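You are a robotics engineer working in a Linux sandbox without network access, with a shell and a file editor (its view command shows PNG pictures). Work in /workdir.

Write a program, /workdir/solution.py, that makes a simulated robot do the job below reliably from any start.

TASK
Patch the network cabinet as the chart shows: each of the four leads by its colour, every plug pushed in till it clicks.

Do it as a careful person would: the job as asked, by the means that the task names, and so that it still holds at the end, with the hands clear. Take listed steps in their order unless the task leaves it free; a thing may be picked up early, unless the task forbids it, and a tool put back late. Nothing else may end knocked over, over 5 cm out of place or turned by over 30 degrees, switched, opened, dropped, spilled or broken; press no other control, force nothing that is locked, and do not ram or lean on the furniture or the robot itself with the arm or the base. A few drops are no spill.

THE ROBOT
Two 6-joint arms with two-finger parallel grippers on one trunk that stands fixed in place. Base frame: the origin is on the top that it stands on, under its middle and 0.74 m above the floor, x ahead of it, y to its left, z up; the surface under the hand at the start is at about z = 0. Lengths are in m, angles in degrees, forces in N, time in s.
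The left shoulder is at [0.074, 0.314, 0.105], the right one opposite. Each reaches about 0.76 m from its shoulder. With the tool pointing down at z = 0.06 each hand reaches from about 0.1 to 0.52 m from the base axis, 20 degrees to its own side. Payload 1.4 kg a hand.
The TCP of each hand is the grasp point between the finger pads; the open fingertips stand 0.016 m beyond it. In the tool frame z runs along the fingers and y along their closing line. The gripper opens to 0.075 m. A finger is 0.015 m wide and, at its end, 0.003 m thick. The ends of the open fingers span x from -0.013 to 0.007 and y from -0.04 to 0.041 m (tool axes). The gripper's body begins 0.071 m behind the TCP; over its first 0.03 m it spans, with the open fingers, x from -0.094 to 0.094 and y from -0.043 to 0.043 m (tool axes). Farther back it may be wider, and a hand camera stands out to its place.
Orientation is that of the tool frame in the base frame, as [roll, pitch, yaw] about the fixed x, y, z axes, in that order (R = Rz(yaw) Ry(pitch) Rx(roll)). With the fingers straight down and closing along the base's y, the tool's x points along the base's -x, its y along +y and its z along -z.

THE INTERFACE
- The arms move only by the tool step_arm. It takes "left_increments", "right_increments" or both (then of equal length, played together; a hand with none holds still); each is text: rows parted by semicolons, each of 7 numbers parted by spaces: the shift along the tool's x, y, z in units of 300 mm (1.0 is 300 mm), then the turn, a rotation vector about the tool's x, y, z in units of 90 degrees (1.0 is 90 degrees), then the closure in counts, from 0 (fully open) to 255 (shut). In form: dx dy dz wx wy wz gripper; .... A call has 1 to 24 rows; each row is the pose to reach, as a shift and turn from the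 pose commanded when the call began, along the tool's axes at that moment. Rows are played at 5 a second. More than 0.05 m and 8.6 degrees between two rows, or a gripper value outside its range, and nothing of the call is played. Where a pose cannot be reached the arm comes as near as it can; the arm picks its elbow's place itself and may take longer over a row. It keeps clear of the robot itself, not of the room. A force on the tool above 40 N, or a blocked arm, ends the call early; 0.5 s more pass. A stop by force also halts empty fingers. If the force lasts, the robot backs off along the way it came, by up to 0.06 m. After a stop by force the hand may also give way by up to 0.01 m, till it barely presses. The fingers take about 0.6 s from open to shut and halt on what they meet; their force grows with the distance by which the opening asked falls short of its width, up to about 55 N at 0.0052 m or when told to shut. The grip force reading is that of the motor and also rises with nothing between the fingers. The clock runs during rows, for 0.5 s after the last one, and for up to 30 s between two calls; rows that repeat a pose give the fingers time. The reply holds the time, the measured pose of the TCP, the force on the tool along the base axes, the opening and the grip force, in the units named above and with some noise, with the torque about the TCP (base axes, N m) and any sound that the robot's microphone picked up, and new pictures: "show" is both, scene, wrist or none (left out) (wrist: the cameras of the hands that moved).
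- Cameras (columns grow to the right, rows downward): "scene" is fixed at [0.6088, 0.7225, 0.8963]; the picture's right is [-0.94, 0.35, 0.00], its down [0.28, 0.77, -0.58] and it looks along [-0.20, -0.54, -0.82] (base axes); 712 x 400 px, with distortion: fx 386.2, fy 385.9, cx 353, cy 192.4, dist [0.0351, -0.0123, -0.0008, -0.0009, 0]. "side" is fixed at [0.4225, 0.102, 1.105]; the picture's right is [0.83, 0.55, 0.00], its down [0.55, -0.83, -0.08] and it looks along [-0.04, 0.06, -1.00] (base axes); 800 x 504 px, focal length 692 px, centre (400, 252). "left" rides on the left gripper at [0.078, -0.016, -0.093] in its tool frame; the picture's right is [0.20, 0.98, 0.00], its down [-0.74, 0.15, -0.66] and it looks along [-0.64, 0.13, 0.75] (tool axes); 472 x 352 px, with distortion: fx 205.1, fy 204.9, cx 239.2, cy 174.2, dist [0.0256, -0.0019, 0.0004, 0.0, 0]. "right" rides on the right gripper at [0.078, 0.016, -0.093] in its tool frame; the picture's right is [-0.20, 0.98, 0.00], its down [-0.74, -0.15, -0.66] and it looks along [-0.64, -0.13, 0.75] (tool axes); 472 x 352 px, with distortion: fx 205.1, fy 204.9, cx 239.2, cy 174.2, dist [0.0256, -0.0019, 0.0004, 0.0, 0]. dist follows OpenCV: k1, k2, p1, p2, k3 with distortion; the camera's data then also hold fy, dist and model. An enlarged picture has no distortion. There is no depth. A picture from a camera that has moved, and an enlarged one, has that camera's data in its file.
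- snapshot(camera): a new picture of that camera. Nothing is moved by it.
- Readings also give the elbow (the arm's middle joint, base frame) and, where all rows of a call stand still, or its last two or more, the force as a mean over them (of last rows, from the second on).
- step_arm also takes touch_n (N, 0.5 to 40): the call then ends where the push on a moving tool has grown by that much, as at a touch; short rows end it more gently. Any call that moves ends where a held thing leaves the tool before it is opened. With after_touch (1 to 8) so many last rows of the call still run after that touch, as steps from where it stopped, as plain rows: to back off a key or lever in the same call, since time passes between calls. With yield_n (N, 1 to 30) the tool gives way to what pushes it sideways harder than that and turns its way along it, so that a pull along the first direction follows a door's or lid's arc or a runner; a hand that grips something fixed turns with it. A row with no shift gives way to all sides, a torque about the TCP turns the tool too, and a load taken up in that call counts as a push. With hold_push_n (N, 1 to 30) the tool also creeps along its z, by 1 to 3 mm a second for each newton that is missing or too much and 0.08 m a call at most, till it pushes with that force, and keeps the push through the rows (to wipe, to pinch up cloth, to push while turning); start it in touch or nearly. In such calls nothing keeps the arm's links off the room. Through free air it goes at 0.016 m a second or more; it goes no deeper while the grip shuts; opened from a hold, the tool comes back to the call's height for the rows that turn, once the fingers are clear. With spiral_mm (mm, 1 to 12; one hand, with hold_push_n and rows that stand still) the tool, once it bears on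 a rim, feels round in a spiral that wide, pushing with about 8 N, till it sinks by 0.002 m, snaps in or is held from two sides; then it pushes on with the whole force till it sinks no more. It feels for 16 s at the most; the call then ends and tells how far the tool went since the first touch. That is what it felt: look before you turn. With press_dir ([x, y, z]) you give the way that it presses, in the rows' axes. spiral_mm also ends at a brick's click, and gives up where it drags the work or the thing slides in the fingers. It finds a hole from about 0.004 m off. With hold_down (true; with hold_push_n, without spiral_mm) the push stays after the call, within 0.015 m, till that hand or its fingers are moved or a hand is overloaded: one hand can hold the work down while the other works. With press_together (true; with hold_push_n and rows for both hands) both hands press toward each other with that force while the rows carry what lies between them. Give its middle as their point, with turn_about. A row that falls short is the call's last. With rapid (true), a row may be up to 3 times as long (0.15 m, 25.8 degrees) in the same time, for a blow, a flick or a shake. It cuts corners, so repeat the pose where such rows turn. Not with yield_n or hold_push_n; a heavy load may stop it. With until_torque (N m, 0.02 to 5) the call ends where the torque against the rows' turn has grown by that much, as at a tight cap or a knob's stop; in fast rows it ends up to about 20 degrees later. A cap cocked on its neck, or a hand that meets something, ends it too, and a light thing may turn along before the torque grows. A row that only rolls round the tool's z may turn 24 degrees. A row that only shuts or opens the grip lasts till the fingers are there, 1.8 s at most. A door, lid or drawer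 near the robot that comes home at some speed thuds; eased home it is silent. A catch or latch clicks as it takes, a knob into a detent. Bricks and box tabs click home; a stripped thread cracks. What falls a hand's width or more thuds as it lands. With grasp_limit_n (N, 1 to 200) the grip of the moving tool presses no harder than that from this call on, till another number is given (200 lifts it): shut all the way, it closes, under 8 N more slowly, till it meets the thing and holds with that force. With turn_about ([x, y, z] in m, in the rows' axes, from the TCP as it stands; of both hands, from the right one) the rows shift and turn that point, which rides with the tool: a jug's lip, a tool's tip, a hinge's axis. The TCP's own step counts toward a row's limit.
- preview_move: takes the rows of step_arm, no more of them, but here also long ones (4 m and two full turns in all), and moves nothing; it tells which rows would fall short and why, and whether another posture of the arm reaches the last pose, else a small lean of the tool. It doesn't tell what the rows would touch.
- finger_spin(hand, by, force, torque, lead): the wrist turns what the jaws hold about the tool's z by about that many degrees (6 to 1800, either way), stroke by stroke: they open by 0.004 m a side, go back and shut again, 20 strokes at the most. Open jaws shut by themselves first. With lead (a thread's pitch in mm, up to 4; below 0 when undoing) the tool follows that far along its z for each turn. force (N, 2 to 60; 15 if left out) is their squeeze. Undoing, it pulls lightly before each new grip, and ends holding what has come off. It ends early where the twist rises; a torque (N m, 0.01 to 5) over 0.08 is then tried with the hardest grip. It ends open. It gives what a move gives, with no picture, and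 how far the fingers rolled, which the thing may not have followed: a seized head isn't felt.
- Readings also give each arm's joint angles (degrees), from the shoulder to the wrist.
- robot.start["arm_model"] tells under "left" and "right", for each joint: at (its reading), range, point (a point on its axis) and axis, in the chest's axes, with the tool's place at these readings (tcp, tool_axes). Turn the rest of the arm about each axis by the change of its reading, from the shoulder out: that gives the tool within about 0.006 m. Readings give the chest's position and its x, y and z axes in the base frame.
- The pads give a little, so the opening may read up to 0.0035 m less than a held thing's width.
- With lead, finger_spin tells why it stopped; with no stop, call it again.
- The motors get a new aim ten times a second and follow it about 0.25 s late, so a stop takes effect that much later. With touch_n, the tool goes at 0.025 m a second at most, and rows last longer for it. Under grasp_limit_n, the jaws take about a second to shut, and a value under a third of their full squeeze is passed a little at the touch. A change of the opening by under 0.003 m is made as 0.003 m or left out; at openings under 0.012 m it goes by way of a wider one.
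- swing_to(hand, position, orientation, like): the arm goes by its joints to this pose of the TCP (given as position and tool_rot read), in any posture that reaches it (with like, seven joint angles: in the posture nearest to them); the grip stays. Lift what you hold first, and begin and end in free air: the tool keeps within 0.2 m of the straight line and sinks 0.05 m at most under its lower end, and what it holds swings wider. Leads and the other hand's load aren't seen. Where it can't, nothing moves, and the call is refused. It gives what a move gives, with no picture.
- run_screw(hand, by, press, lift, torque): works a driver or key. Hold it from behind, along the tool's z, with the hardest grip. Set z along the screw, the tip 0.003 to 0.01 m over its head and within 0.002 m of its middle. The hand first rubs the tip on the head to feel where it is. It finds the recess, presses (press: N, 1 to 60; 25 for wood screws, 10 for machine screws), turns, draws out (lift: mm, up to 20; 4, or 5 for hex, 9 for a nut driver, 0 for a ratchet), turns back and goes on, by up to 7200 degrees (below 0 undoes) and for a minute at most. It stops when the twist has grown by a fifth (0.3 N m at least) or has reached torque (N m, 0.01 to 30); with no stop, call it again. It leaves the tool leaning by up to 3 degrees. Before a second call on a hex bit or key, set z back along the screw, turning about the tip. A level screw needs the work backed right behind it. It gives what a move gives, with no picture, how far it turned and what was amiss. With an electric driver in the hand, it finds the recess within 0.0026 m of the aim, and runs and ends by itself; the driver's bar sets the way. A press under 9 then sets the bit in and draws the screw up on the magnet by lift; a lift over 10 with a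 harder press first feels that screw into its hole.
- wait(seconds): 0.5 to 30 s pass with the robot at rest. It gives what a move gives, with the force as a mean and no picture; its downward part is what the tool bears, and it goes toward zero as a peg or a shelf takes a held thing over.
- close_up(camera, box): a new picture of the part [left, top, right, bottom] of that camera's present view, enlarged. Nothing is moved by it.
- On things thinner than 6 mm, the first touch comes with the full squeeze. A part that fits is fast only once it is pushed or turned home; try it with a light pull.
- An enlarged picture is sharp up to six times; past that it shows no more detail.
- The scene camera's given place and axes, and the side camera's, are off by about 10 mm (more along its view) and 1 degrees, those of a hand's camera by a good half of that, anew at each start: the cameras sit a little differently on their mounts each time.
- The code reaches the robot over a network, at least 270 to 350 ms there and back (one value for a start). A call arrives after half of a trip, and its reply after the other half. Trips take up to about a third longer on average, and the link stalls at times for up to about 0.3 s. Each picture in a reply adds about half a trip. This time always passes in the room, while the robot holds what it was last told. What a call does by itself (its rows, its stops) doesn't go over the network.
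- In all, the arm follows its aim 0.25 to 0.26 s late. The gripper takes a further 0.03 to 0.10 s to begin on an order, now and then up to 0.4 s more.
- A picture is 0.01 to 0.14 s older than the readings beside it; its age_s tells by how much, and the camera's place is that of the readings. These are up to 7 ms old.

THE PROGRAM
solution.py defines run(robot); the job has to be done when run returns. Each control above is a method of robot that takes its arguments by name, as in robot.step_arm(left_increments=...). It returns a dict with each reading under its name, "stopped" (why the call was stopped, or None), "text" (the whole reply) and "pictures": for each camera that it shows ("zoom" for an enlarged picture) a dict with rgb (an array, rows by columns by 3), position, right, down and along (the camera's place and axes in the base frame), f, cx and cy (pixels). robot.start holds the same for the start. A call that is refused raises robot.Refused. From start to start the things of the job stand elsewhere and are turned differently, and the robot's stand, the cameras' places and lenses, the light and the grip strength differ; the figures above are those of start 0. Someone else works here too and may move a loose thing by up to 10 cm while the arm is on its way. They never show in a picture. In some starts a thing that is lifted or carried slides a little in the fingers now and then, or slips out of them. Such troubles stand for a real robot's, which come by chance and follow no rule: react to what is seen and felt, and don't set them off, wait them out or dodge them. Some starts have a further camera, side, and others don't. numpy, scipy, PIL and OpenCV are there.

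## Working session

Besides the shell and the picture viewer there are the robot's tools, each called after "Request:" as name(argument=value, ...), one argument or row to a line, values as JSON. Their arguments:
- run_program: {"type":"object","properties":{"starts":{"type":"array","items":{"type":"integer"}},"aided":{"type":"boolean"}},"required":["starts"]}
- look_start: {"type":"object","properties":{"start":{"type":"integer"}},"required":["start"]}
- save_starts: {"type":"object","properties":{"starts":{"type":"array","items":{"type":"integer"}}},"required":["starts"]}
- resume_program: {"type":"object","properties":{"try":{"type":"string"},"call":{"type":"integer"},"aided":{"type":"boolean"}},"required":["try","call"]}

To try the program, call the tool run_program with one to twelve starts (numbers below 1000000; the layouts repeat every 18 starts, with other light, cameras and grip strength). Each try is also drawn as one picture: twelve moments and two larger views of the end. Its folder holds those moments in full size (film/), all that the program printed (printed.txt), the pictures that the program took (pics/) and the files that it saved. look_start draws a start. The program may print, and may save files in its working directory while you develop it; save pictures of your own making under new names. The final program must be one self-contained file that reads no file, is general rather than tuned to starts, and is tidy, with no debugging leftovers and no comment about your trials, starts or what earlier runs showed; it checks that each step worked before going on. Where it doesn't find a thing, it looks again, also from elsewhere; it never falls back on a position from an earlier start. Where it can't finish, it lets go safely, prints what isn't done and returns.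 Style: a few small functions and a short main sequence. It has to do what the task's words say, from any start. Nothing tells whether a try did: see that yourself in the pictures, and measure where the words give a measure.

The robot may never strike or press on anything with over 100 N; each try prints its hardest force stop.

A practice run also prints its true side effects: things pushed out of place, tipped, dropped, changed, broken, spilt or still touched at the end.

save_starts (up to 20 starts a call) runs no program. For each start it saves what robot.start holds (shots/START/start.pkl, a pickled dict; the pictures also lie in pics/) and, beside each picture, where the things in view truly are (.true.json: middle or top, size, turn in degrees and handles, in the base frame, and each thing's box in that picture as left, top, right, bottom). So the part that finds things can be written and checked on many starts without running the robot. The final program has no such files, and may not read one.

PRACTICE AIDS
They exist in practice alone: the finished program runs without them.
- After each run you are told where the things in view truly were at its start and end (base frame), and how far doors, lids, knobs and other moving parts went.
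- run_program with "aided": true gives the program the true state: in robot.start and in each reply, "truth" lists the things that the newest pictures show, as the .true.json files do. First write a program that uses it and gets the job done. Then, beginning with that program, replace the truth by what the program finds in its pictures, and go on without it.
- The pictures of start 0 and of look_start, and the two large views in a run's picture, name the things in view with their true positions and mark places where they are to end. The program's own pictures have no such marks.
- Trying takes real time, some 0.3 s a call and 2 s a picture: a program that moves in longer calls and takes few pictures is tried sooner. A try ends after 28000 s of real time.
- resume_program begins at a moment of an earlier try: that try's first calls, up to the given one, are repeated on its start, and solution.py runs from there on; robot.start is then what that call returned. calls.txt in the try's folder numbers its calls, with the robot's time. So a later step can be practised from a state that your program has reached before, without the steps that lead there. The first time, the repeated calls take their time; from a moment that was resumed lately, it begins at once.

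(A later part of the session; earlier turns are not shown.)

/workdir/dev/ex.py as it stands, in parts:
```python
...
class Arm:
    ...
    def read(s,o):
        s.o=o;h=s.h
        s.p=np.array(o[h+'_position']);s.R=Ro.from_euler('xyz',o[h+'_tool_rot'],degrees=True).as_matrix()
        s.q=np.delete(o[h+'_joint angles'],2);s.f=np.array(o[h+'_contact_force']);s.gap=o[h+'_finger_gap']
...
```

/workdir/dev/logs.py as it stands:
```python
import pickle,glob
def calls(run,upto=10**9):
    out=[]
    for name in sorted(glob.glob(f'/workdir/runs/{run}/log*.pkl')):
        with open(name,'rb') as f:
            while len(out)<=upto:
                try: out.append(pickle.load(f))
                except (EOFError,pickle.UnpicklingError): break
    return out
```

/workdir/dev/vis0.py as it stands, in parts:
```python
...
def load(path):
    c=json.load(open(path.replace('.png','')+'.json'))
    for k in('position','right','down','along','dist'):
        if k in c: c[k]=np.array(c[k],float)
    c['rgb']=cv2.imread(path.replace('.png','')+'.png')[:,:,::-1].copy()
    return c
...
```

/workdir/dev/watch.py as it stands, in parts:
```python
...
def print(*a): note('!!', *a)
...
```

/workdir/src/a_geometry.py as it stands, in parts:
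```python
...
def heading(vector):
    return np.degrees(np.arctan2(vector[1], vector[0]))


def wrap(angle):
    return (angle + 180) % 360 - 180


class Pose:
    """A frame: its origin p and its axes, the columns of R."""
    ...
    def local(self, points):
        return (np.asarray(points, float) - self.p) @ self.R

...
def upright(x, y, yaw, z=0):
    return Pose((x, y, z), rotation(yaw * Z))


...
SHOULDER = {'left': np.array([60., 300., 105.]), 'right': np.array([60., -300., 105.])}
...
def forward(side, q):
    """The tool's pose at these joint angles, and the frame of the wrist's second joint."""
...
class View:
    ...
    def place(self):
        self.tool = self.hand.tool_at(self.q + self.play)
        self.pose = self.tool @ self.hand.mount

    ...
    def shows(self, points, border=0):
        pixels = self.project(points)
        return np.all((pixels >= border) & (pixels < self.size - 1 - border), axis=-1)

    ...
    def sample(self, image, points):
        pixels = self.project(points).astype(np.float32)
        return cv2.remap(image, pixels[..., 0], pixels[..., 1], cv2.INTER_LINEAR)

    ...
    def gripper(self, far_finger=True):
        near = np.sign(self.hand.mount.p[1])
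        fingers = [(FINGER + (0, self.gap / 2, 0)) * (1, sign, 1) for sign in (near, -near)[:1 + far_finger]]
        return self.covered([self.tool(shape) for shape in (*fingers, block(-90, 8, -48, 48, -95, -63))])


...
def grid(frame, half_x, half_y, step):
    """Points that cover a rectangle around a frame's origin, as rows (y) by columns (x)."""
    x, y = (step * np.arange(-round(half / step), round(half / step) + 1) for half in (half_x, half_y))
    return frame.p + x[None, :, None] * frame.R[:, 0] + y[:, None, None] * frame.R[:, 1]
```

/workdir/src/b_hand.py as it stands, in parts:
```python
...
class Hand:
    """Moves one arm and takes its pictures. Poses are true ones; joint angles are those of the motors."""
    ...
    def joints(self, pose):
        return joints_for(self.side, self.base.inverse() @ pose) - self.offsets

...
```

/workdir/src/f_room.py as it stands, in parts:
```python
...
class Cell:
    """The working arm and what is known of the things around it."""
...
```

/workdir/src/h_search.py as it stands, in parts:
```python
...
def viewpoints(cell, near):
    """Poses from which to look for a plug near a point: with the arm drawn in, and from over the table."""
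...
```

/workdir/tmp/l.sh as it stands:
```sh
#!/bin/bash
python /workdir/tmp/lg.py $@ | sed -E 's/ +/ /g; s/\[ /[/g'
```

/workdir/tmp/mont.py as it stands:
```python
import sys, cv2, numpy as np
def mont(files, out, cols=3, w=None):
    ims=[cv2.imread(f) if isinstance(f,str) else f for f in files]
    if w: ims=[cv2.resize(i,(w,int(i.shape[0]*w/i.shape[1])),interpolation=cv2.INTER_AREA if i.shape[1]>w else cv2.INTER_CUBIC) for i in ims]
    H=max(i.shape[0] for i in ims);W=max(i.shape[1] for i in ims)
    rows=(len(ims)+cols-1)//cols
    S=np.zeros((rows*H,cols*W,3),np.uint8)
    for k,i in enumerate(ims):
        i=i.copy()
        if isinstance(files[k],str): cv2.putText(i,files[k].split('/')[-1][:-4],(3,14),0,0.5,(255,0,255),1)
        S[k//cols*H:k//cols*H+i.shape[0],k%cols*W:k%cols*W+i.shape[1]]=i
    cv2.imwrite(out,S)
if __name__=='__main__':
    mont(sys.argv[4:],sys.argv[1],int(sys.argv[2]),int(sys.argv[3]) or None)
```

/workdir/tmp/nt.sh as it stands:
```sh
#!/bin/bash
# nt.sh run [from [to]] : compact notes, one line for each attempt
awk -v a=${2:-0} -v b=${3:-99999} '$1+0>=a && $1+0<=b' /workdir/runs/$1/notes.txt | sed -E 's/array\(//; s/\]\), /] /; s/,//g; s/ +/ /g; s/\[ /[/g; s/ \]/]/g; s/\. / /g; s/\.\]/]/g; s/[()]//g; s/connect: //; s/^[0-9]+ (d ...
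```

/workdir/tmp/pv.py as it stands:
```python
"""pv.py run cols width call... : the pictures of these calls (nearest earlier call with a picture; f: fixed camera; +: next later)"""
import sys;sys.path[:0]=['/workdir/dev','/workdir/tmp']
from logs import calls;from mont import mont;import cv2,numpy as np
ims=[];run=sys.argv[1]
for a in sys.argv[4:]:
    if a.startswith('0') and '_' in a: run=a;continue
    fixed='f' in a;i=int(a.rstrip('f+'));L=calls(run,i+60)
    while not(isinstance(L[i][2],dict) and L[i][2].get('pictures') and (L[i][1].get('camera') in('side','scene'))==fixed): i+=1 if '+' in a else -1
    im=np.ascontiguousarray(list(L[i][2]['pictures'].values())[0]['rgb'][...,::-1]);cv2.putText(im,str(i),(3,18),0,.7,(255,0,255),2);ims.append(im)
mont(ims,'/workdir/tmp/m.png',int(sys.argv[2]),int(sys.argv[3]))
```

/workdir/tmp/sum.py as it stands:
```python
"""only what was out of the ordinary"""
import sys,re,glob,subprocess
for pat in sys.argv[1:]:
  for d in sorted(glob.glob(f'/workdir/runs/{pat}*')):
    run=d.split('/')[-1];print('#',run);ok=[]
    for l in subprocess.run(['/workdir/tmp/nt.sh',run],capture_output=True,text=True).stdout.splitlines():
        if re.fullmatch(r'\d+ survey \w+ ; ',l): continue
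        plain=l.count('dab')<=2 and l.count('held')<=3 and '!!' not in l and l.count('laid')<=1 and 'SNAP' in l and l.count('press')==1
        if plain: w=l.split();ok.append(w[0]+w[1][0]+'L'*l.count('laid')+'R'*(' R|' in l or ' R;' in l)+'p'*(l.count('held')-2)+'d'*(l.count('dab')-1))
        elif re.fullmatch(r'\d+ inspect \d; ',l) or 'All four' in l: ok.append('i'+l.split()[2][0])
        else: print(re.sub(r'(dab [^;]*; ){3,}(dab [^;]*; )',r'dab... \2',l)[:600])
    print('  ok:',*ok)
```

```bash
cd /workdir && python3 tmp/sum.py 041 | cut -c1-220 | head -120
```

```text
# 041_start19
132 green 1; 149 grasp [-182 49 15] az -41 cost 4 0 0 0 -6 21; 184 !! the plug is not flat between the fingers; 197 laid [-220 60 26]; 
202 green 1; 214 grasp [-205 59 5] az 9; 239 held 80|-0+90; 255 held 13|-14+26; mouth [-0.4 0.7 -0.9] lean 7; dab [0.6 -0.7 -6.4]; 309 !! the arm would meet the robot itself; 5000 laid [-205 59 5]; 5147 !! inspect: the a
5147 green 1; 5287 !! no free plug is to be seen that can be taken; 5291 !! let_go: the arm would meet the robot itself; 
5359 red 2; 5371 grasp [166 36 14] az 27 cost 51 180 0 0 20 20; 5398 laid [220 30 8]; 5410 grasp [205 47 8] az 44; 5434 !! the plug is not flat between the fingers; 5447 laid [220 -0 26]; 
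5452 red 2; 5474 grasp [169 40 9] az -29 cost 11 -28 0 0 -6 28; 5493 !! the fingers do not get down to the plug; 
5647 yellow UPLINK; 5663 grasp [-169 -13 6] az -12 cost 41 14 -10 17 -6 21; 5677 held 81 R|-9+91; 5688 held 13 R|-14+31; 5691 !! the arm was stopped on its way; 5720 laid [-220 0 26]; 
5725 yellow UPLINK; 5737 grasp [-208 14 9] az 29; 5772 held 88|0+86; 5807 held 25|-14+43; mouth [-0.6 -0.1 -0] lean 19; dab [-0.6 -0.2 -4.2]; 5838 !! the arm would meet the robot itself; 5852 laid [-260 0 26]; 
5859 yellow UPLINK; 5871 grasp [-203 41 7] az 94; 5885 held 70|0+79; 5988 held 15|-14+31; mouth [4.2 0.7 0.2] lean 16; dab... dab [-6.7 0.3 -0.4]; 6045 held 16|16+2; mouth [3.8 1.1 -0.1] lean 16; dab [0.3 0.5 -6.9]; pres
6160 black POWER; 6177 grasp [183 -13 5] az 39 cost 11 -28 0 0 -6 28; 6191 held 95|-0+90; 6218 held 38|8+31; 6229 held 38|8+30; 6241 held 28|7+27; mouth [-3.4 2.1 -1.9] lean 28; dab [-0.1 0.1 -3.8]; press [0 -1 -11] SNAP
6273 green 1; 6273 CRASH File "solution.py" line 1428 in attempted;  step*arguments;  ~~~~^^^^^^^^^^^^;  File "solution.py" line 1555 in connect;  notecolour name; W['n'] = W.get'n' 0 + 1; assert W['n'] < 15;  ^^^^^^^^^^
  ok: 55g i1 i1 5296r i2 i2 5501r 5573y i4 i4 6069bd i7
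# 041_start22
182 red WALL PAD; 195 grasp [258 60 5] az 20; 209 held 91|-0+90; 212 !! the arm was stopped on its way; 
  ok: 53g 119g i2 221r 284rLR 400y 473yR 535bd 612bpd i8
# 041_start24
176 red WALL PAD; 189 grasp [199 -39 5] az 30; 203 held 91|0+90; 213 held 14|-14+29; mouth [0.3 -2 0.1] lean 14; dab... dab [-7.2 0.1 -0.1]; 270 held 16|14+2; mouth [-0.5 -0.5 -1.2] lean 16; dab [0.9 -0.5 -7.8]; press [1
358 yellow LINE IN; 389 grasp [-199 70 8] az 33 cost 4 0 0 0 -6 21; 402 !! the fingers have missed the plug; 
410 yellow LINE IN; 423 grasp [-188 78 6] az 28 cost 4 0 0 0 -6 21; 434 !! the fingers do not get down to the plug; 
442 yellow LINE IN; 465 grasp [-200 69 8] az 34 cost 11 -28 0 0 -6 28; 479 !! the fingers have missed the plug; 
487 yellow UPLINK; 510 grasp [-199 69 9] az 35 cost 51 0 0 0 20 20; 523 !! the fingers have missed the plug; 
531 yellow UPLINK; 554 grasp [-200 69 8] az 36 cost 11 28 0 0 -6 28; 564 !! the fingers do not get down to the plug; 
572 yellow UPLINK; 590 grasp [-186 78 6] az 27 cost 47 0 0 0 -21 21; 600 !! the fingers do not get down to the plug; 
687 black POWER; 705 grasp [244 58 5] az 49; 721 held 96|-0+90; 734 held 36|8+29; 746 held 36|8+29; 758 held 35|8+29; mouth [-0.4 -0.2 -1.8] lean 36; dab [-0.8 -0.9 -1]; dab [0.8 -1.3 -5.1]; press [1 -1 -9] SNAP; 
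796 yellow LINE IN; 819 grasp [-200 69 8] az 36 cost 47 0 0 0 -21 21; 831 !! the fingers have missed the plug; 
839 yellow LINE IN; 862 grasp [-188 79 6] az 28 cost 11 -28 0 0 -6 28; 871 !! the fingers do not get down to the plug; 
879 yellow LINE IN; 879 CRASH File "solution.py" line 1428 in attempted;  step*arguments;  ~~~~^^^^^^^^^^^^;  File "solution.py" line 1555 in connect;  notecolour name; W['n'] = W.get'n' 0 + 1; assert W['n'] < 15;  ^^^^^
  ok: 53g 117gR 297r i4 i4 i4 i4 i4 i4 608b i6 i6 i6
# 041_start27
53 green BEDROOM; 73 grasp [-244 -172 5] az 16; 89 held 83|-0+90; 99 held 26|8+20; mouth [-1.5 1.1 -1.2] lean 26; dab... dab [0.3 -2.6 -9.5]; press [0 -1 -12] SNAP; 
222 red WALL PAD; 236 grasp [198 -164 5] az 13; 249 held 91|-0+90; 259 held 27|8+21; mouth [-0.6 0.6 -1.4] lean 28; dab... dab [-6.2 0.3 -0]; 327 held 28|27+2; 336 held 27|8+21; mouth [-0.2 -1 -0.9] lean 27; dab [-0.2 -0
363 red 2; 380 grasp [171 7 13] az 21 cost 35 0 14 -17 -6 21; 393 !! the plug is not flat between the fingers; 405 laid [220 -60 26]; 
  ok: 157g i3 410rRd 480y 574yRd 645bpd 751b i8
# 041_start28
340 yellow LINE IN; 436 !! no free plug is to be seen that can be taken; 
444 yellow LINE IN; 537 !! no free plug is to be seen that can be taken; 
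545 yellow LINE IN; 637 !! no free plug is to be seen that can be taken; 
645 yellow UPLINK; 735 !! no free plug is to be seen that can be taken; 
743 yellow UPLINK; 833 !! no free plug is to be seen that can be taken; 
841 yellow UPLINK; 932 !! no free plug is to be seen that can be taken; 
940 black DC OUT; 958 grasp [334 34 5] az 13 cost 13 14 0 8 -6 28; 971 held 96|0+90; 984 held 37|8+29; 996 held 36|8+29; 1007 held 36|8+29; mouth [-1.7 -0.3 -1.3] lean 37; dab [-0.6 0.5 -0.3]; dab [1.1 -0.2 -4.1]; press 
1041 black POWER; 1058 grasp [298 65 5] az 67 cost 5 0 -10 0 -6 28; 1072 held 74|-10+90; 1085 held 37|8+30; 1097 held 37|8+30; 1109 held 36|8+30; mouth [-1.6 -0.8 -1.5] lean 37; dab [-0.8 0.1 -0.6]; dab [0.9 -0.5 -4.8]; 
1148 yellow LINE IN; 1241 !! no free plug is to be seen that can be taken; 
1249 yellow LINE IN; 1342 !! no free plug is to be seen that can be taken; 
1350 yellow LINE IN; 1350 CRASH File "solution.py" line 1428 in attempted;  step*arguments;  ~~~~^^^^^^^^^^^^;  File "solution.py" line 1555 in connect;  notecolour name; W['n'] = W.get'n' 0 + 1; assert W['n'] < 15;  ^^^
  ok: 57g 124gd 198rd 271rRd i4 i4 i4 i4 i4 i4 i6 i6 i6
# 041_start29
284 red 2; 296 grasp [203 47 11] az 50; 322 !! the plug is not flat between the fingers; 336 laid [220 -0 26]; 
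621 black POWER; 643 grasp [182 66 5] az 45 cost 18 0 6 -8 -6 21; 658 held 96|5+86; 671 held 37|8+30; 683 held 36|8+30; 695 held 36|8+30; mouth [-1.4 0.4 -0.9] lean 36; dab [-0.5 -0.7 -1]; dab [1.1 -0.4 -3.4]; press [1 -
  ok: 57g 119gL 219r i3 341r 415y 485y 549b i8
```

```bash
cd /workdir && ls runs/041_start28 runs/041_start28/film 2>/dev/null | head -30; python3 - <<'E'
import sys;sys.path[:0]=['/workdir/dev']
from logs import calls
L=calls('041_start28',440)
for i,(n,k,o) in enumerate(L[:440]):
    if i>=335 and n in('snapshot','close_up'): print(i,n,k.get('camera'),end='; ')
E
ls shots | head -30; ls shots/10 shots/10/pics
```

```text
runs/041_start28:
cal.pkl
calls.txt
cell.pkl
film.png
log.pkl
log01.pkl
log02.pkl
log03.pkl
log04.pkl
log05.pkl
notes.txt
printed.txt
solution.py
347 snapshot right; 351 snapshot right; 355 snapshot right; 362 snapshot right; 366 snapshot right; 367 close_up right; 371 snapshot right; 375 snapshot right; 376 close_up right; 383 snapshot right; 387 snapshot right; 391 snapshot right; 392 close_up right; 396 snapshot right; 400 snapshot right; 404 snapshot right; 408 snapshot right; 412 snapshot right; 416 snapshot right; 420 snapshot right; 424 snapshot right; 428 snapshot right; 432 snapshot right; 436 snapshot right; 0
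1
10
11
12
13
14
15
16
17
2
3
4
5
6
7
8
9
shots/10:
pics
start.pkl

shots/10/pics:
000_left.json
000_left.png
000_left.true.json
000_right.json
000_right.png
000_right.true.json
000_scene.json
000_scene.png
000_scene.true.json
000_side.json
000_side.png
000_side.true.json
```

View /workdir/runs/041_start28/film.png

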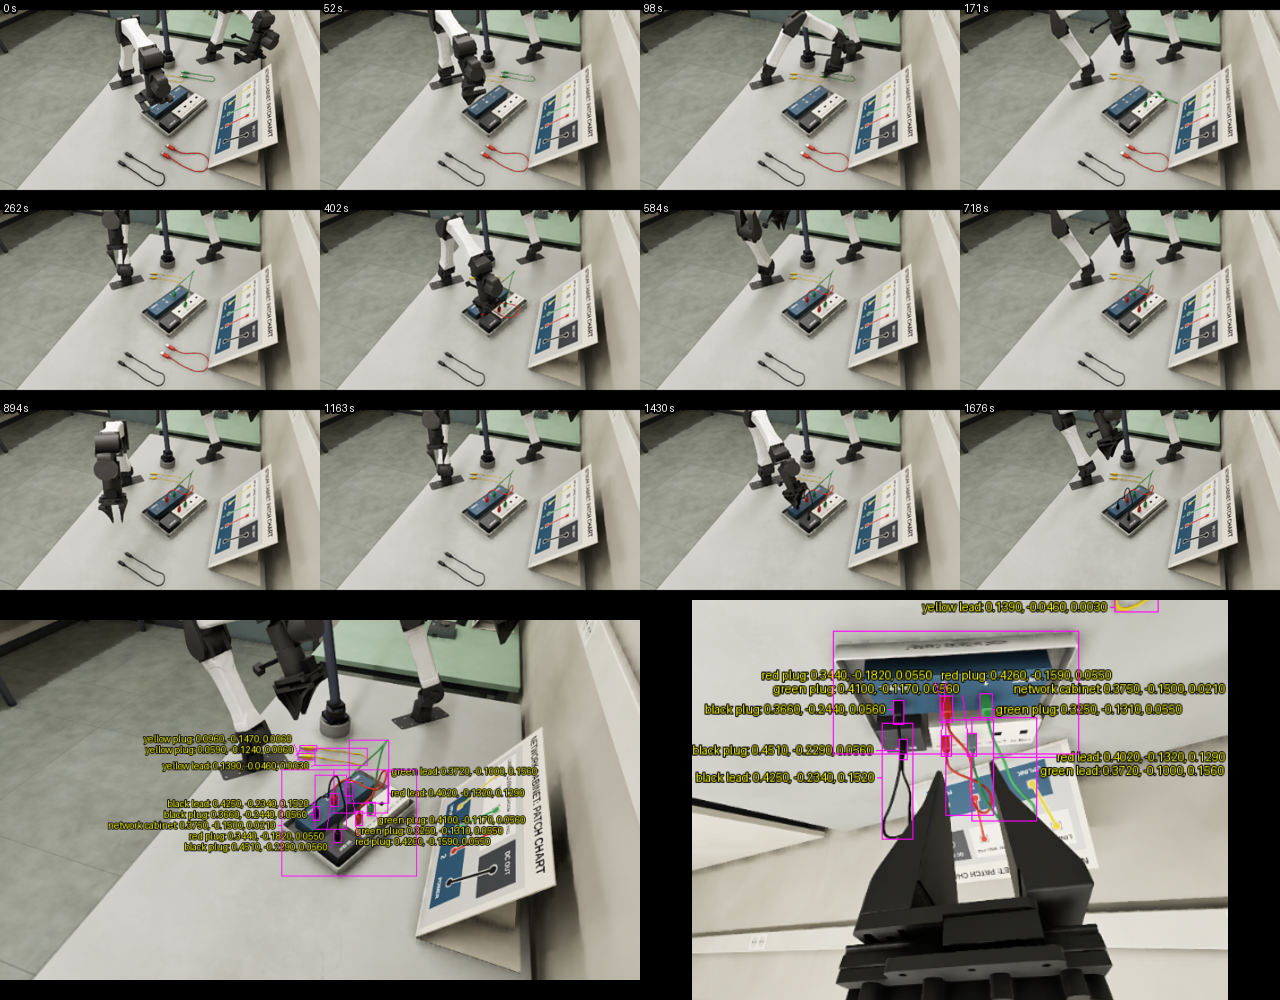

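```bash
cd /workdir && python3 tmp/pv.py 041_start28 4 400 347 351 355 362 366 367 371 375 376 383 387 391 392 396 400 404
```

```text
(no output)
```

View /workdir/tmp/m.png

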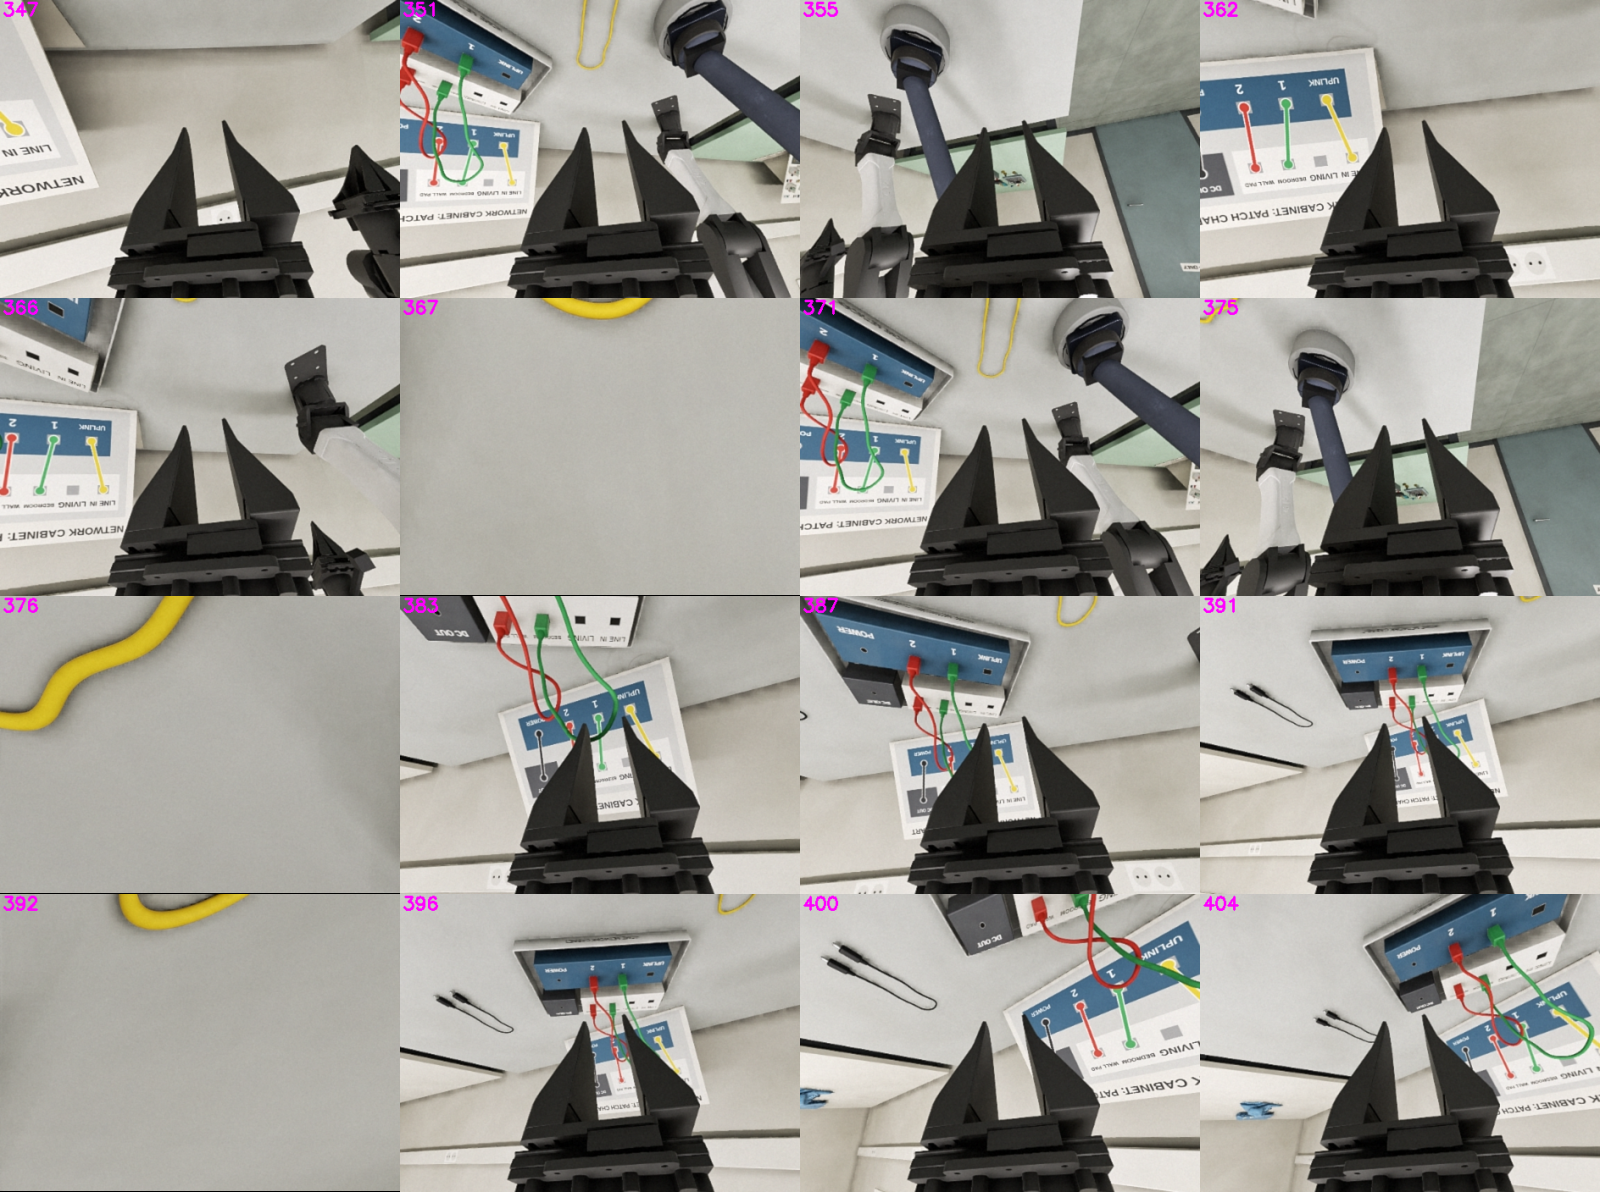

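```bash
cd /workdir && cat dev/off.py; cat dev/logs.py; python3 - <<'E'
import json,glob
import numpy as np
for s in range(18):
    T={}
    for f in glob.glob(f'shots/{s}/pics/*.true.json'):
        d=json.load(open(f))
        for t in (d if isinstance(d,list) else d.get('things',d)):
            T[(t['name'],tuple(t.get('centre',t.get('top',[0]))))]=t
    if s==0:
        for t in T.values(): print(t)
E
```

```text
"""offline helpers"""
import sys,glob,pickle,importlib,types,numpy as np,cv2
sys.path[:0]=['/workdir/dev','/workdir/tmp']
from logs import calls
from mont import mont
exec(''.join(open(f).read() for f in sorted(glob.glob('/workdir/src/[a-y]_*.py'))))
np.set_printoptions(suppress=True,precision=1,linewidth=220)
def replay(run):
    """hands and the list of (call index, side, view)"""
    L=calls(run)
    if 'left' not in L[0][2].get('pictures',{}):
        import os;L[0]=calls(open(f'/workdir/runs/{run}/parent').read().strip())[0]
    r=types.SimpleNamespace(start=L[0][2]);H={s:Hand(r,s) for s in('left','right')};V=[]
    for i,(n,k,o) in enumerate(L):
        if 'left_position' in o:
            for h in H.values(): h.read(o)
        for name,p in o.get('pictures',{}).items():
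            side=k.get('camera') if name=='zoom' else name
            if side in H: v=View(H[side],p);v.index=i;v.truth=o.get('truth');V.append(v)
    return L,H,V
def true_pose(L,name):
    t=[t for n,k,o in L for t in o.get('truth') or [] if t['name']==name][0]
    return upright(t['centre'][0]*1e3,t['centre'][1]*1e3,t['yaw'])
def runs(n): return sorted([r.split('/')[-1] for r in glob.glob(f'/workdir/runs/{n}_*')],key=lambda r:int(r.split('start')[1]))
def calibrated(run):
    """replays a run and calibrates as the program did"""
    L,H,V=replay(run);T=true_pose(L,'network cabinet')
    side=min(SHOULDER,key=lambda s:abs(T.local(SHOULDER[s])[0]));h=H[side];V=[v for v in V if v.hand is h]
    import os
    f=f'/workdir/runs/{run}/cal.pkl'
    if os.path.exists(f): h.offsets,mp,mR,cp,cR,*b=pickle.load(open(f,'rb'));h.mount=Pose(mp,mR);cab=Pose(cp,cR);h.base=Pose(*b)
    else:
        stop=min([v.index for v in V if 5<v.gap<70]+[1e9]);vs=[v for v in V if v.index<stop]
        for z in [v for v in vs if v.f>250]:
            c=guess_cabinet(z)[1];s=match_sockets(z,c,30)
            if len(s)>=7: break
        cab=calibrate(h,c,[(z,s)])[0];S=[(z,s)]
        for v in vs: v.place()
        S+=[(v,match_sockets(v,cab,20)) for v in vs if v.f<250 and v.index>z.index];S=[s for s in S if s[1]]
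        cab,e=calibrate(h,cab,S,fingertips([v for v in vs if v.f<250]))
        pickle.dump((h.offsets,h.mount.p,h.mount.R,cab.p,cab.R),open(f,'wb'))
    for v in V: v.play=np.zeros(6);v.place()
    return L,h,V,cab,T
def draw(v,parts,plug,k=2):
    im=cv2.resize(v.rgb,None,fx=k,fy=k,interpolation=cv2.INTER_CUBIC)[...,::-1].copy()
    for p in parts: cv2.polylines(im,[cv2.convexHull(((v.project(plug(p))+.5)*k*8).astype(np.int32))],True,(255,0,255),1,cv2.LINE_AA,3)
    return im
def droop_(held): return heading(held.R[[2,0],0])
import pickle,glob
def calls(run,upto=10**9):
    out=[]
    for name in sorted(glob.glob(f'/workdir/runs/{run}/log*.pkl')):
        with open(name,'rb') as f:
            while len(out)<=upto:
                try: out.append(pickle.load(f))
                except (EOFError,pickle.UnpicklingError): break
    return out
{'name': 'yellow lead', 'centre': [0.531, 0.318, 0.003], 'corners': [[0.576, 0.267, 0.002], [0.512, 0.404, 0.006], [0.473, 0.384, 0.006], [0.54, 0.25, 0.002]], 'top_z': 0.006, 'box': [69, 229, 80, 239]}
{'name': 'yellow plug', 'centre': [0.501, 0.425, 0.006], 'size': [0.014, 0.012, 0.051], 'yaw': -153.0, 'tilt': 90, 'foot_top_z': [0.0, 0.012], 'box': [172, 225, 177, 233]}
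{'name': 'yellow plug', 'centre': [0.462, 0.405, 0.006], 'size': [0.014, 0.012, 0.051], 'yaw': -153.0, 'tilt': 90, 'foot_top_z': [0.0, 0.012]}
{'name': 'green lead', 'centre': [0.632, 0.413, 0.003], 'corners': [[0.666, 0.353, 0.002], [0.693, 0.381, 0.002], [0.59, 0.489, 0.006], [0.558, 0.459, 0.006]], 'top_z': 0.006, 'box': [164, 246, 194, 265]}
{'name': 'green plug', 'centre': [0.574, 0.507, 0.006], 'size': [0.014, 0.012, 0.051], 'yaw': -137.0, 'tilt': 90, 'foot_top_z': [0.0, 0.012], 'box': [194, 246, 214, 257]}
{'name': 'green plug', 'centre': [0.542, 0.476, 0.006], 'size': [0.014, 0.012, 0.051], 'yaw': -137.0, 'tilt': 90, 'foot_top_z': [0.0, 0.012], 'box': [181, 237, 202, 249]}
{'name': 'red lead', 'centre': [0.192, 0.008, 0.003], 'corners': [[0.226, -0.05, 0.002], [0.251, -0.028, 0.002], [0.149, 0.084, 0.006], [0.118, 0.053, 0.006]], 'top_z': 0.006}
{'name': 'red plug', 'centre': [0.133, 0.101, 0.006], 'size': [0.014, 0.012, 0.051], 'yaw': -136.0, 'tilt': 90, 'foot_top_z': [0.0, 0.012]}
{'name': 'red plug', 'centre': [0.101, 0.07, 0.006], 'size': [0.014, 0.012, 0.051], 'yaw': -136.0, 'tilt': 90, 'foot_top_z': [0.0, 0.012]}
{'name': 'black lead', 'centre': [0.257, -0.179, 0.003], 'corners': [[0.312, -0.219, 0.002], [0.326, -0.183, 0.002], [0.187, -0.127, 0.006], [0.171, -0.168, 0.006]], 'top_z': 0.006}
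{'name': 'black plug', 'centre': [0.167, -0.119, 0.006], 'size': [0.012, 0.012, 0.048], 'yaw': -112.0, 'tilt': 90, 'foot_top_z': [0.0, 0.012]}
{'name': 'black plug', 'centre': [0.15, -0.16, 0.006], 'size': [0.012, 0.012, 0.048], 'yaw': -112.0, 'tilt': 90, 'foot_top_z': [0.0, 0.012]}
{'name': 'patch chart', 'centre': [0.591, -0.086, 0.133], 'size': [0.42, 0.193, 0.265], 'yaw': -137.0, 'tilt': 0, 'foot_top_z': [0.0, 0.265], 'box': [-6, 250, 31, 303]}
{'name': 'network cabinet', 'centre': [0.381, 0.13, 0.021], 'size': [0.3, 0.19, 0.042], 'yaw': -139.0, 'tilt': 0, 'foot_top_z': [0.0, 0.042], 'box': [-5, 151, 81, 249]}
```

```bash
cd /workdir && cat > tmp/ideal.py <<'E'
exec(open('/workdir/dev/off.py').read())
import json
class Fake:
    Refused=KeyError
    def preview_move(s,**k): return {'text':''}
def ideal(s):
    T={}
    for f in glob.glob(f'/workdir/shots/{s}/pics/*.true.json'):
        d=json.load(open(f))
        for t in (d if isinstance(d,list) else d.get('things',d)): T[(t['name'],tuple(t['centre']))]=t
    T=list(T.values());c=[t for t in T if t['name']=='network cabinet'][0]
    cab=upright(c['centre'][0]*1e3,c['centre'][1]*1e3,c['yaw'])
    side=min(SHOULDER,key=lambda s:abs(cab.local(SHOULDER[s])[0]))
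    r=Fake();r.start=pickle.load(open(f'/workdir/shots/{s}/start.pkl','rb'));h=Hand(r,side)
    cell=Cell(h,cab);ch=[t for t in T if t['name']=='patch chart'][0]
    cell.chart=upright(ch['centre'][0]*1e3,ch['centre'][1]*1e3,ch['yaw'])@Pose((0,-90,0))
    plugs=[(t['name'].split()[0],upright(t['centre'][0]*1e3,t['centre'][1]*1e3,t['yaw']-90,6)) for t in T if t['name'].endswith('plug')]
    h.aim=forward(side,np.array([heading(cab.p-SHOULDER[side]),-25,88,86,90,0]))[0];h.reading=h.aim
    return cell,plugs
def fake_view(h,pose,gap=28):
    import copy
    v=copy.copy(h.views[0]);v.q=h.joints(pose);v.gap=gap;v.place();return v
E
cat > tmp/cov.py <<'E'
exec(open('/workdir/tmp/ideal.py').read())
ims=[]
for s in range(18):
    cell,plugs=ideal(s);h=cell.hand
    G=grid(Pose((250,0,6)),500,800,5);cnt=np.zeros(G.shape[:2]);n=0
    for pose in viewpoints(cell,cell.cabinet.p):
        v=fake_view(h,pose);n+=1
        ok=v.shows(G,12)&(v.sample((~v.gripper()).astype(np.float32),G)>.9)&(v.pose.local(G)[...,2]<600)&(v.pose.local(G)[...,2]>10)
        cnt+=ok
    im=cv2.cvtColor((np.minimum(cnt,4)*60).astype(np.uint8),cv2.COLOR_GRAY2BGR)
    px=lambda p:tuple(np.round((np.asarray(p)[:2]-G[0,0,:2])/5).astype(int).tolist())
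    cv2.polylines(im,[np.array([px(cell.cabinet((u,v,0))) for u,v in((-150,-95),(150,-95),(150,95),(-150,95))])],True,(255,0,0))
    for sd in SHOULDER: cv2.circle(im,px(SHOULDER[sd]),8,(255,0,255),-1 if sd==h.side else 1)
    cv2.circle(im,px((0,0)),8,(255,128,0),-1)
    for c,p in plugs: cv2.circle(im,px(p.p),3,{'red':(0,0,255),'green':(0,160,0),'yellow':(0,200,255),'black':(128,0,0)}[c],-1)
    print(s,h.side,n,'cab r %d'%np.linalg.norm((cell.cabinet.p-SHOULDER[h.side])[:2]),' '.join('%s%d/%d'%(c[0],np.linalg.norm((p.p-SHOULDER[h.side])[:2]),wrap(heading(p.p-SHOULDER[h.side])-heading(cell.cabinet.p-SHOULDER[h.side]))) for c,p in plugs))
    ims.append(np.ascontiguousarray(im.transpose(1,0,2)[::-1,::-1]))
mont(ims,'/workdir/tmp/m.png',4,321)
E
python3 tmp/cov.py
```

```text
0 left 21 cab r 363 y458/43 y415/42 g554/49 g513/47 r211/-41 r233/-51 b432/-47 b468/-51
1 right 21 cab r 199 y197/83 y174/71 g306/104 g274/98 r343/-37 r383/-40 b279/-61 b323/-60
2 left 22 cab r 372 y530/26 y501/23 g456/45 g417/43 r297/-37 r323/-44 b335/-56 b364/-61
3 left 20 cab r 357 y436/35 y393/34 g520/27 g477/26 r260/-48 r286/-55 b417/-51 b423/-57
4 right 21 cab r 250 y401/40 y356/40 g542/34 g499/33 r258/-62 r288/-68 b161/-86 b205/-86
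5 right 22 cab r 404 y181/34 g339/58 g344/51 r529/-21 r557/-25 b385/-38 b425/-41
6 right 21 cab r 288 y323/44 y333/37 g358/64 g340/58 r398/-29 r441/-29 b473/-45 b515/-46
7 right 20 cab r 364 y347/39 y338/32 g430/60 g397/55 r237/-29 r278/-32 b574/-29 b578/-33
8 left 20 cab r 359 y509/27 y469/25 g548/46 g514/43 r239/-38 r256/-47 b204/-61 b228/-71
9 right 22 cab r 416 y207/35 y191/23 g413/48 g385/43 r281/-37 r311/-43 b429/-42 b465/-45
10 right 21 cab r 347 y176/64 y157/51 g366/53 g346/47 r504/-22 r528/-26 b482/-43 b517/-46
11 right 18 cab r 291 y397/46 y374/40 g211/68 g206/56 r417/-37 r459/-39 b450/-48 b490/-50
12 right 20 cab r 346 y408/38 y407/32 g278/53 g250/45 r496/-21 r539/-22 b486/-33 b524/-35
13 left 19 cab r 313 y266/50 y247/40 g372/60 g330/62 r210/-45 r232/-55 b421/-43 b453/-47
14 right 22 cab r 344 y354/46 y322/40 g504/48 g483/44 r412/-39 r455/-40 b379/-48 b420/-50
15 right 21 cab r 272 y174/74 y151/61 g343/61 g301/59 r224/-68 r269/-68 b474/-38 b487/-43
16 right 22 cab r 403 y283/52 y271/44 g464/46 g432/43 r471/-34 r513/-35 b362/-38 b398/-42
17 right 21 cab r 196 y314/64 y271/62 g418/71 g387/67 r220/-67 r252/-74 b326/-62 b370/-63
```

View /workdir/tmp/m.png

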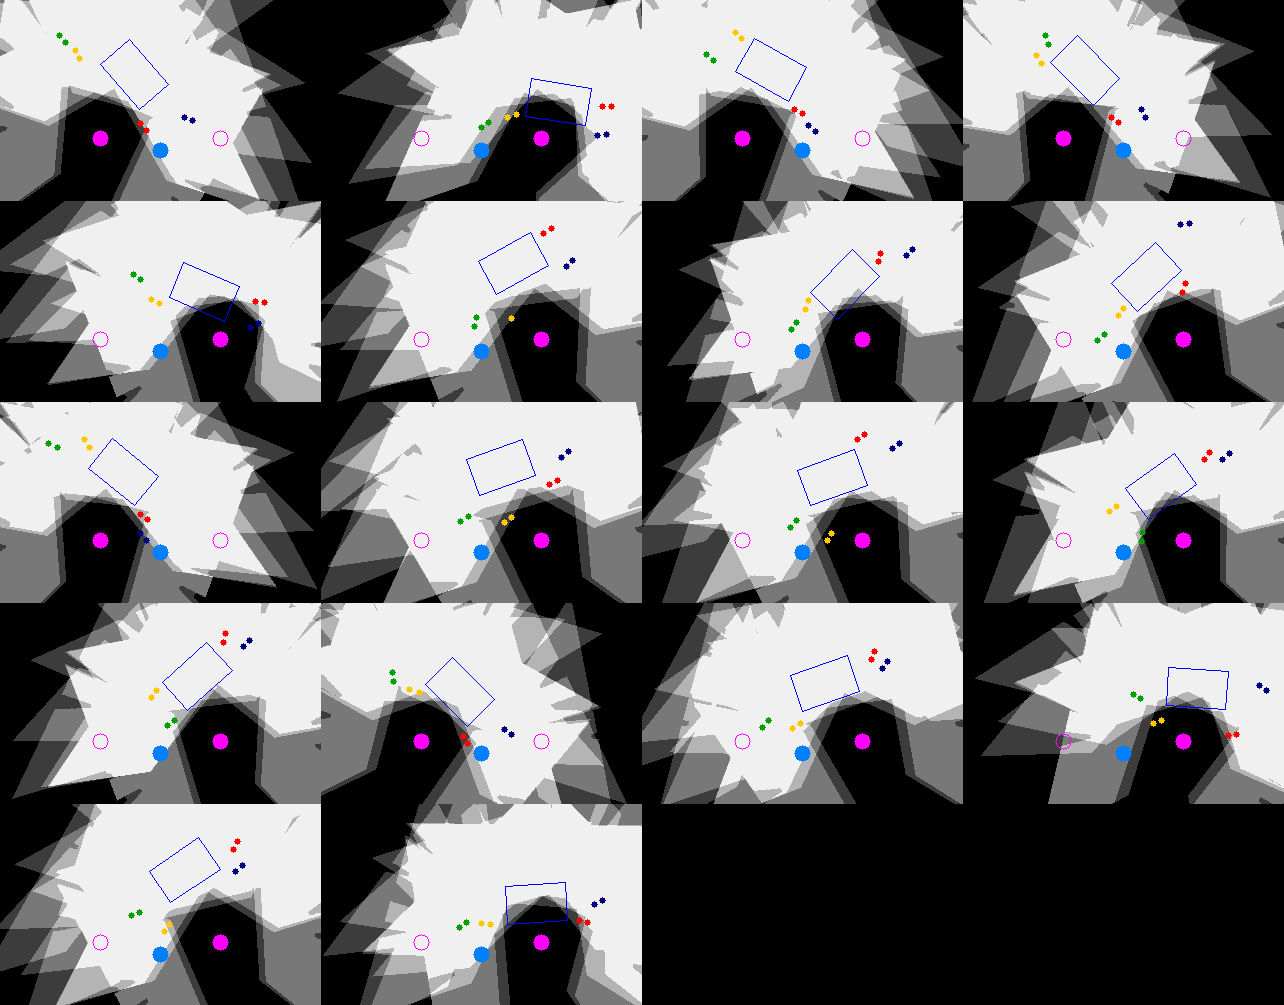

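```bash
cd /workdir && python3 tmp/pv.py 041_start24 4 400 60f+ 120f+ 180f+ 365f+ 387 389 422 423 464 465 510 590; tmp/l.sh 041_start24 389 403 | cut -c1-200; tmp/l.sh 041_start24 423 435| cut -c1-200;  tmp/l.sh 041_start24 515 524| cut -c1-200; tmp/l.sh 041_start24 824 832| cut -c1-200
```

```text
391 [-203 75 33] is [-202 74 36] F [0 -1 1] 21.4 
392 [-203 75 22] is [-202 74 25] F [-1 0 0] 21.4 
393 [-203 75 20] is [-202 74 21] F [1 0 1] 21.4 
394 [-203 75 21] is [-203 74 22] F [1 -3 0] 21.4 
395 [-203 75 17] is [-203 74 19] F [1 -1 2] 21.4 
396 [-203 75 14] is [-203 75 16] F [0 -1 1] 21.4 
397 [-203 75 11] is [-203 75 14] F [-3 4 9] 21.4 
398 [-203 75 9] is [-203 75 14] F [-1 1 10] 21.4 
399 [-203 75 8] is [-203 74 13] F [-2 4 15] 21.4 
400 [-203 75 13] is [-203 75 15] F [1 -4 0] 21.4 
401 grasp=50 [-203 75 13] is [-203 76 15] F [1 -1 0] 0.0 
402 [-203 75 33] is [-203 75 32] F [-1 0 -2] 0.0 
403 [-203 75 48] is [-203 75 47] F [0 0 -2] 0.0 
[61 22 91 64 90 -16]
425 [-190 84 31] is [-190 83 33] F [1 -1 1] 20.9 
426 [-190 84 20] is [-190 83 23] F [0 0 2] 20.9 
427 [-191 84 18] is [-190 83 19] F [2 -4 0] 20.9 
428 [-191 85 19] is [-191 85 20] F [-1 3 1] 20.9 
429 [-191 85 16] is [-190 83 17] F [-1 3 0] 20.9 
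430 [-191 85 12] is [-191 84 15] F [0 0 3] 20.9 
431 [-191 85 9] is [-191 84 14] F [-2 3 12] 20.9 
432 [-191 85 8] is [-191 84 14] F [-1 0 12] 20.9 
433 [-191 85 6] is [-191 84 13] F [-1 4 17] 20.9 
434 [-191 85 13] is [-191 84 15] F [1 -4 0] 20.9 
435 [-191 85 28] is [-191 84 27] F [-1 -1 -1] 20.9 
[58 24 93 60 90 -13]
515 [-188 53 18] is [-187 52 18] F [0 -3 0] 20.0 
516 [-188 53 15] is [-188 53 16] F [-1 1 2] 20.0 
517 [-188 53 11] is [-188 52 13] F [0 0 1] 20.0 
518 [-188 53 8] is [-187 51 11] F [0 0 5] 20.0 
519 [-188 53 6] is [-187 50 11] F [0 -1 10] 20.0 
520 [-188 53 4] is [-186 50 10] F [-1 3 16] 20.0 
521 [-188 53 11] is [-187 51 12] F [1 -1 1] 20.0 
522 grasp=50 [-188 53 11] is [-188 52 13] F [0 -1 1] 0.0 
523 [-188 53 31] is [-187 52 30] F [0 0 -1] 0.0 
524 [-188 53 46] is [-187 51 45] F [0 0 -1] 0.0 
[60 17 99 61 90 -19]
824 [-213 88 17] is [-213 86 20] F [0 -1 2] 20.9 
825 [-213 88 14] is [-212 86 16] F [-1 -1 2] 20.9 
826 [-213 88 11] is [-213 85 15] F [-1 3 6] 20.9 
827 [-213 88 9] is [-212 85 14] F [-1 2 9] 20.9 
828 [-213 88 7] is [-212 85 14] F [-2 4 12] 20.9 
829 [-213 88 14] is [-211 86 16] F [0 -3 0] 20.9 
830 grasp=50 [-213 88 14] is [-212 87 16] F [1 -2 -1] 0.0 
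831 [-213 88 34] is [-212 86 33] F [0 0 -2] 0.0 
832 [-213 88 49] is [-212 87 48] F [0 0 -1] 0.0 
[62 25 87 65 90 -18]
```

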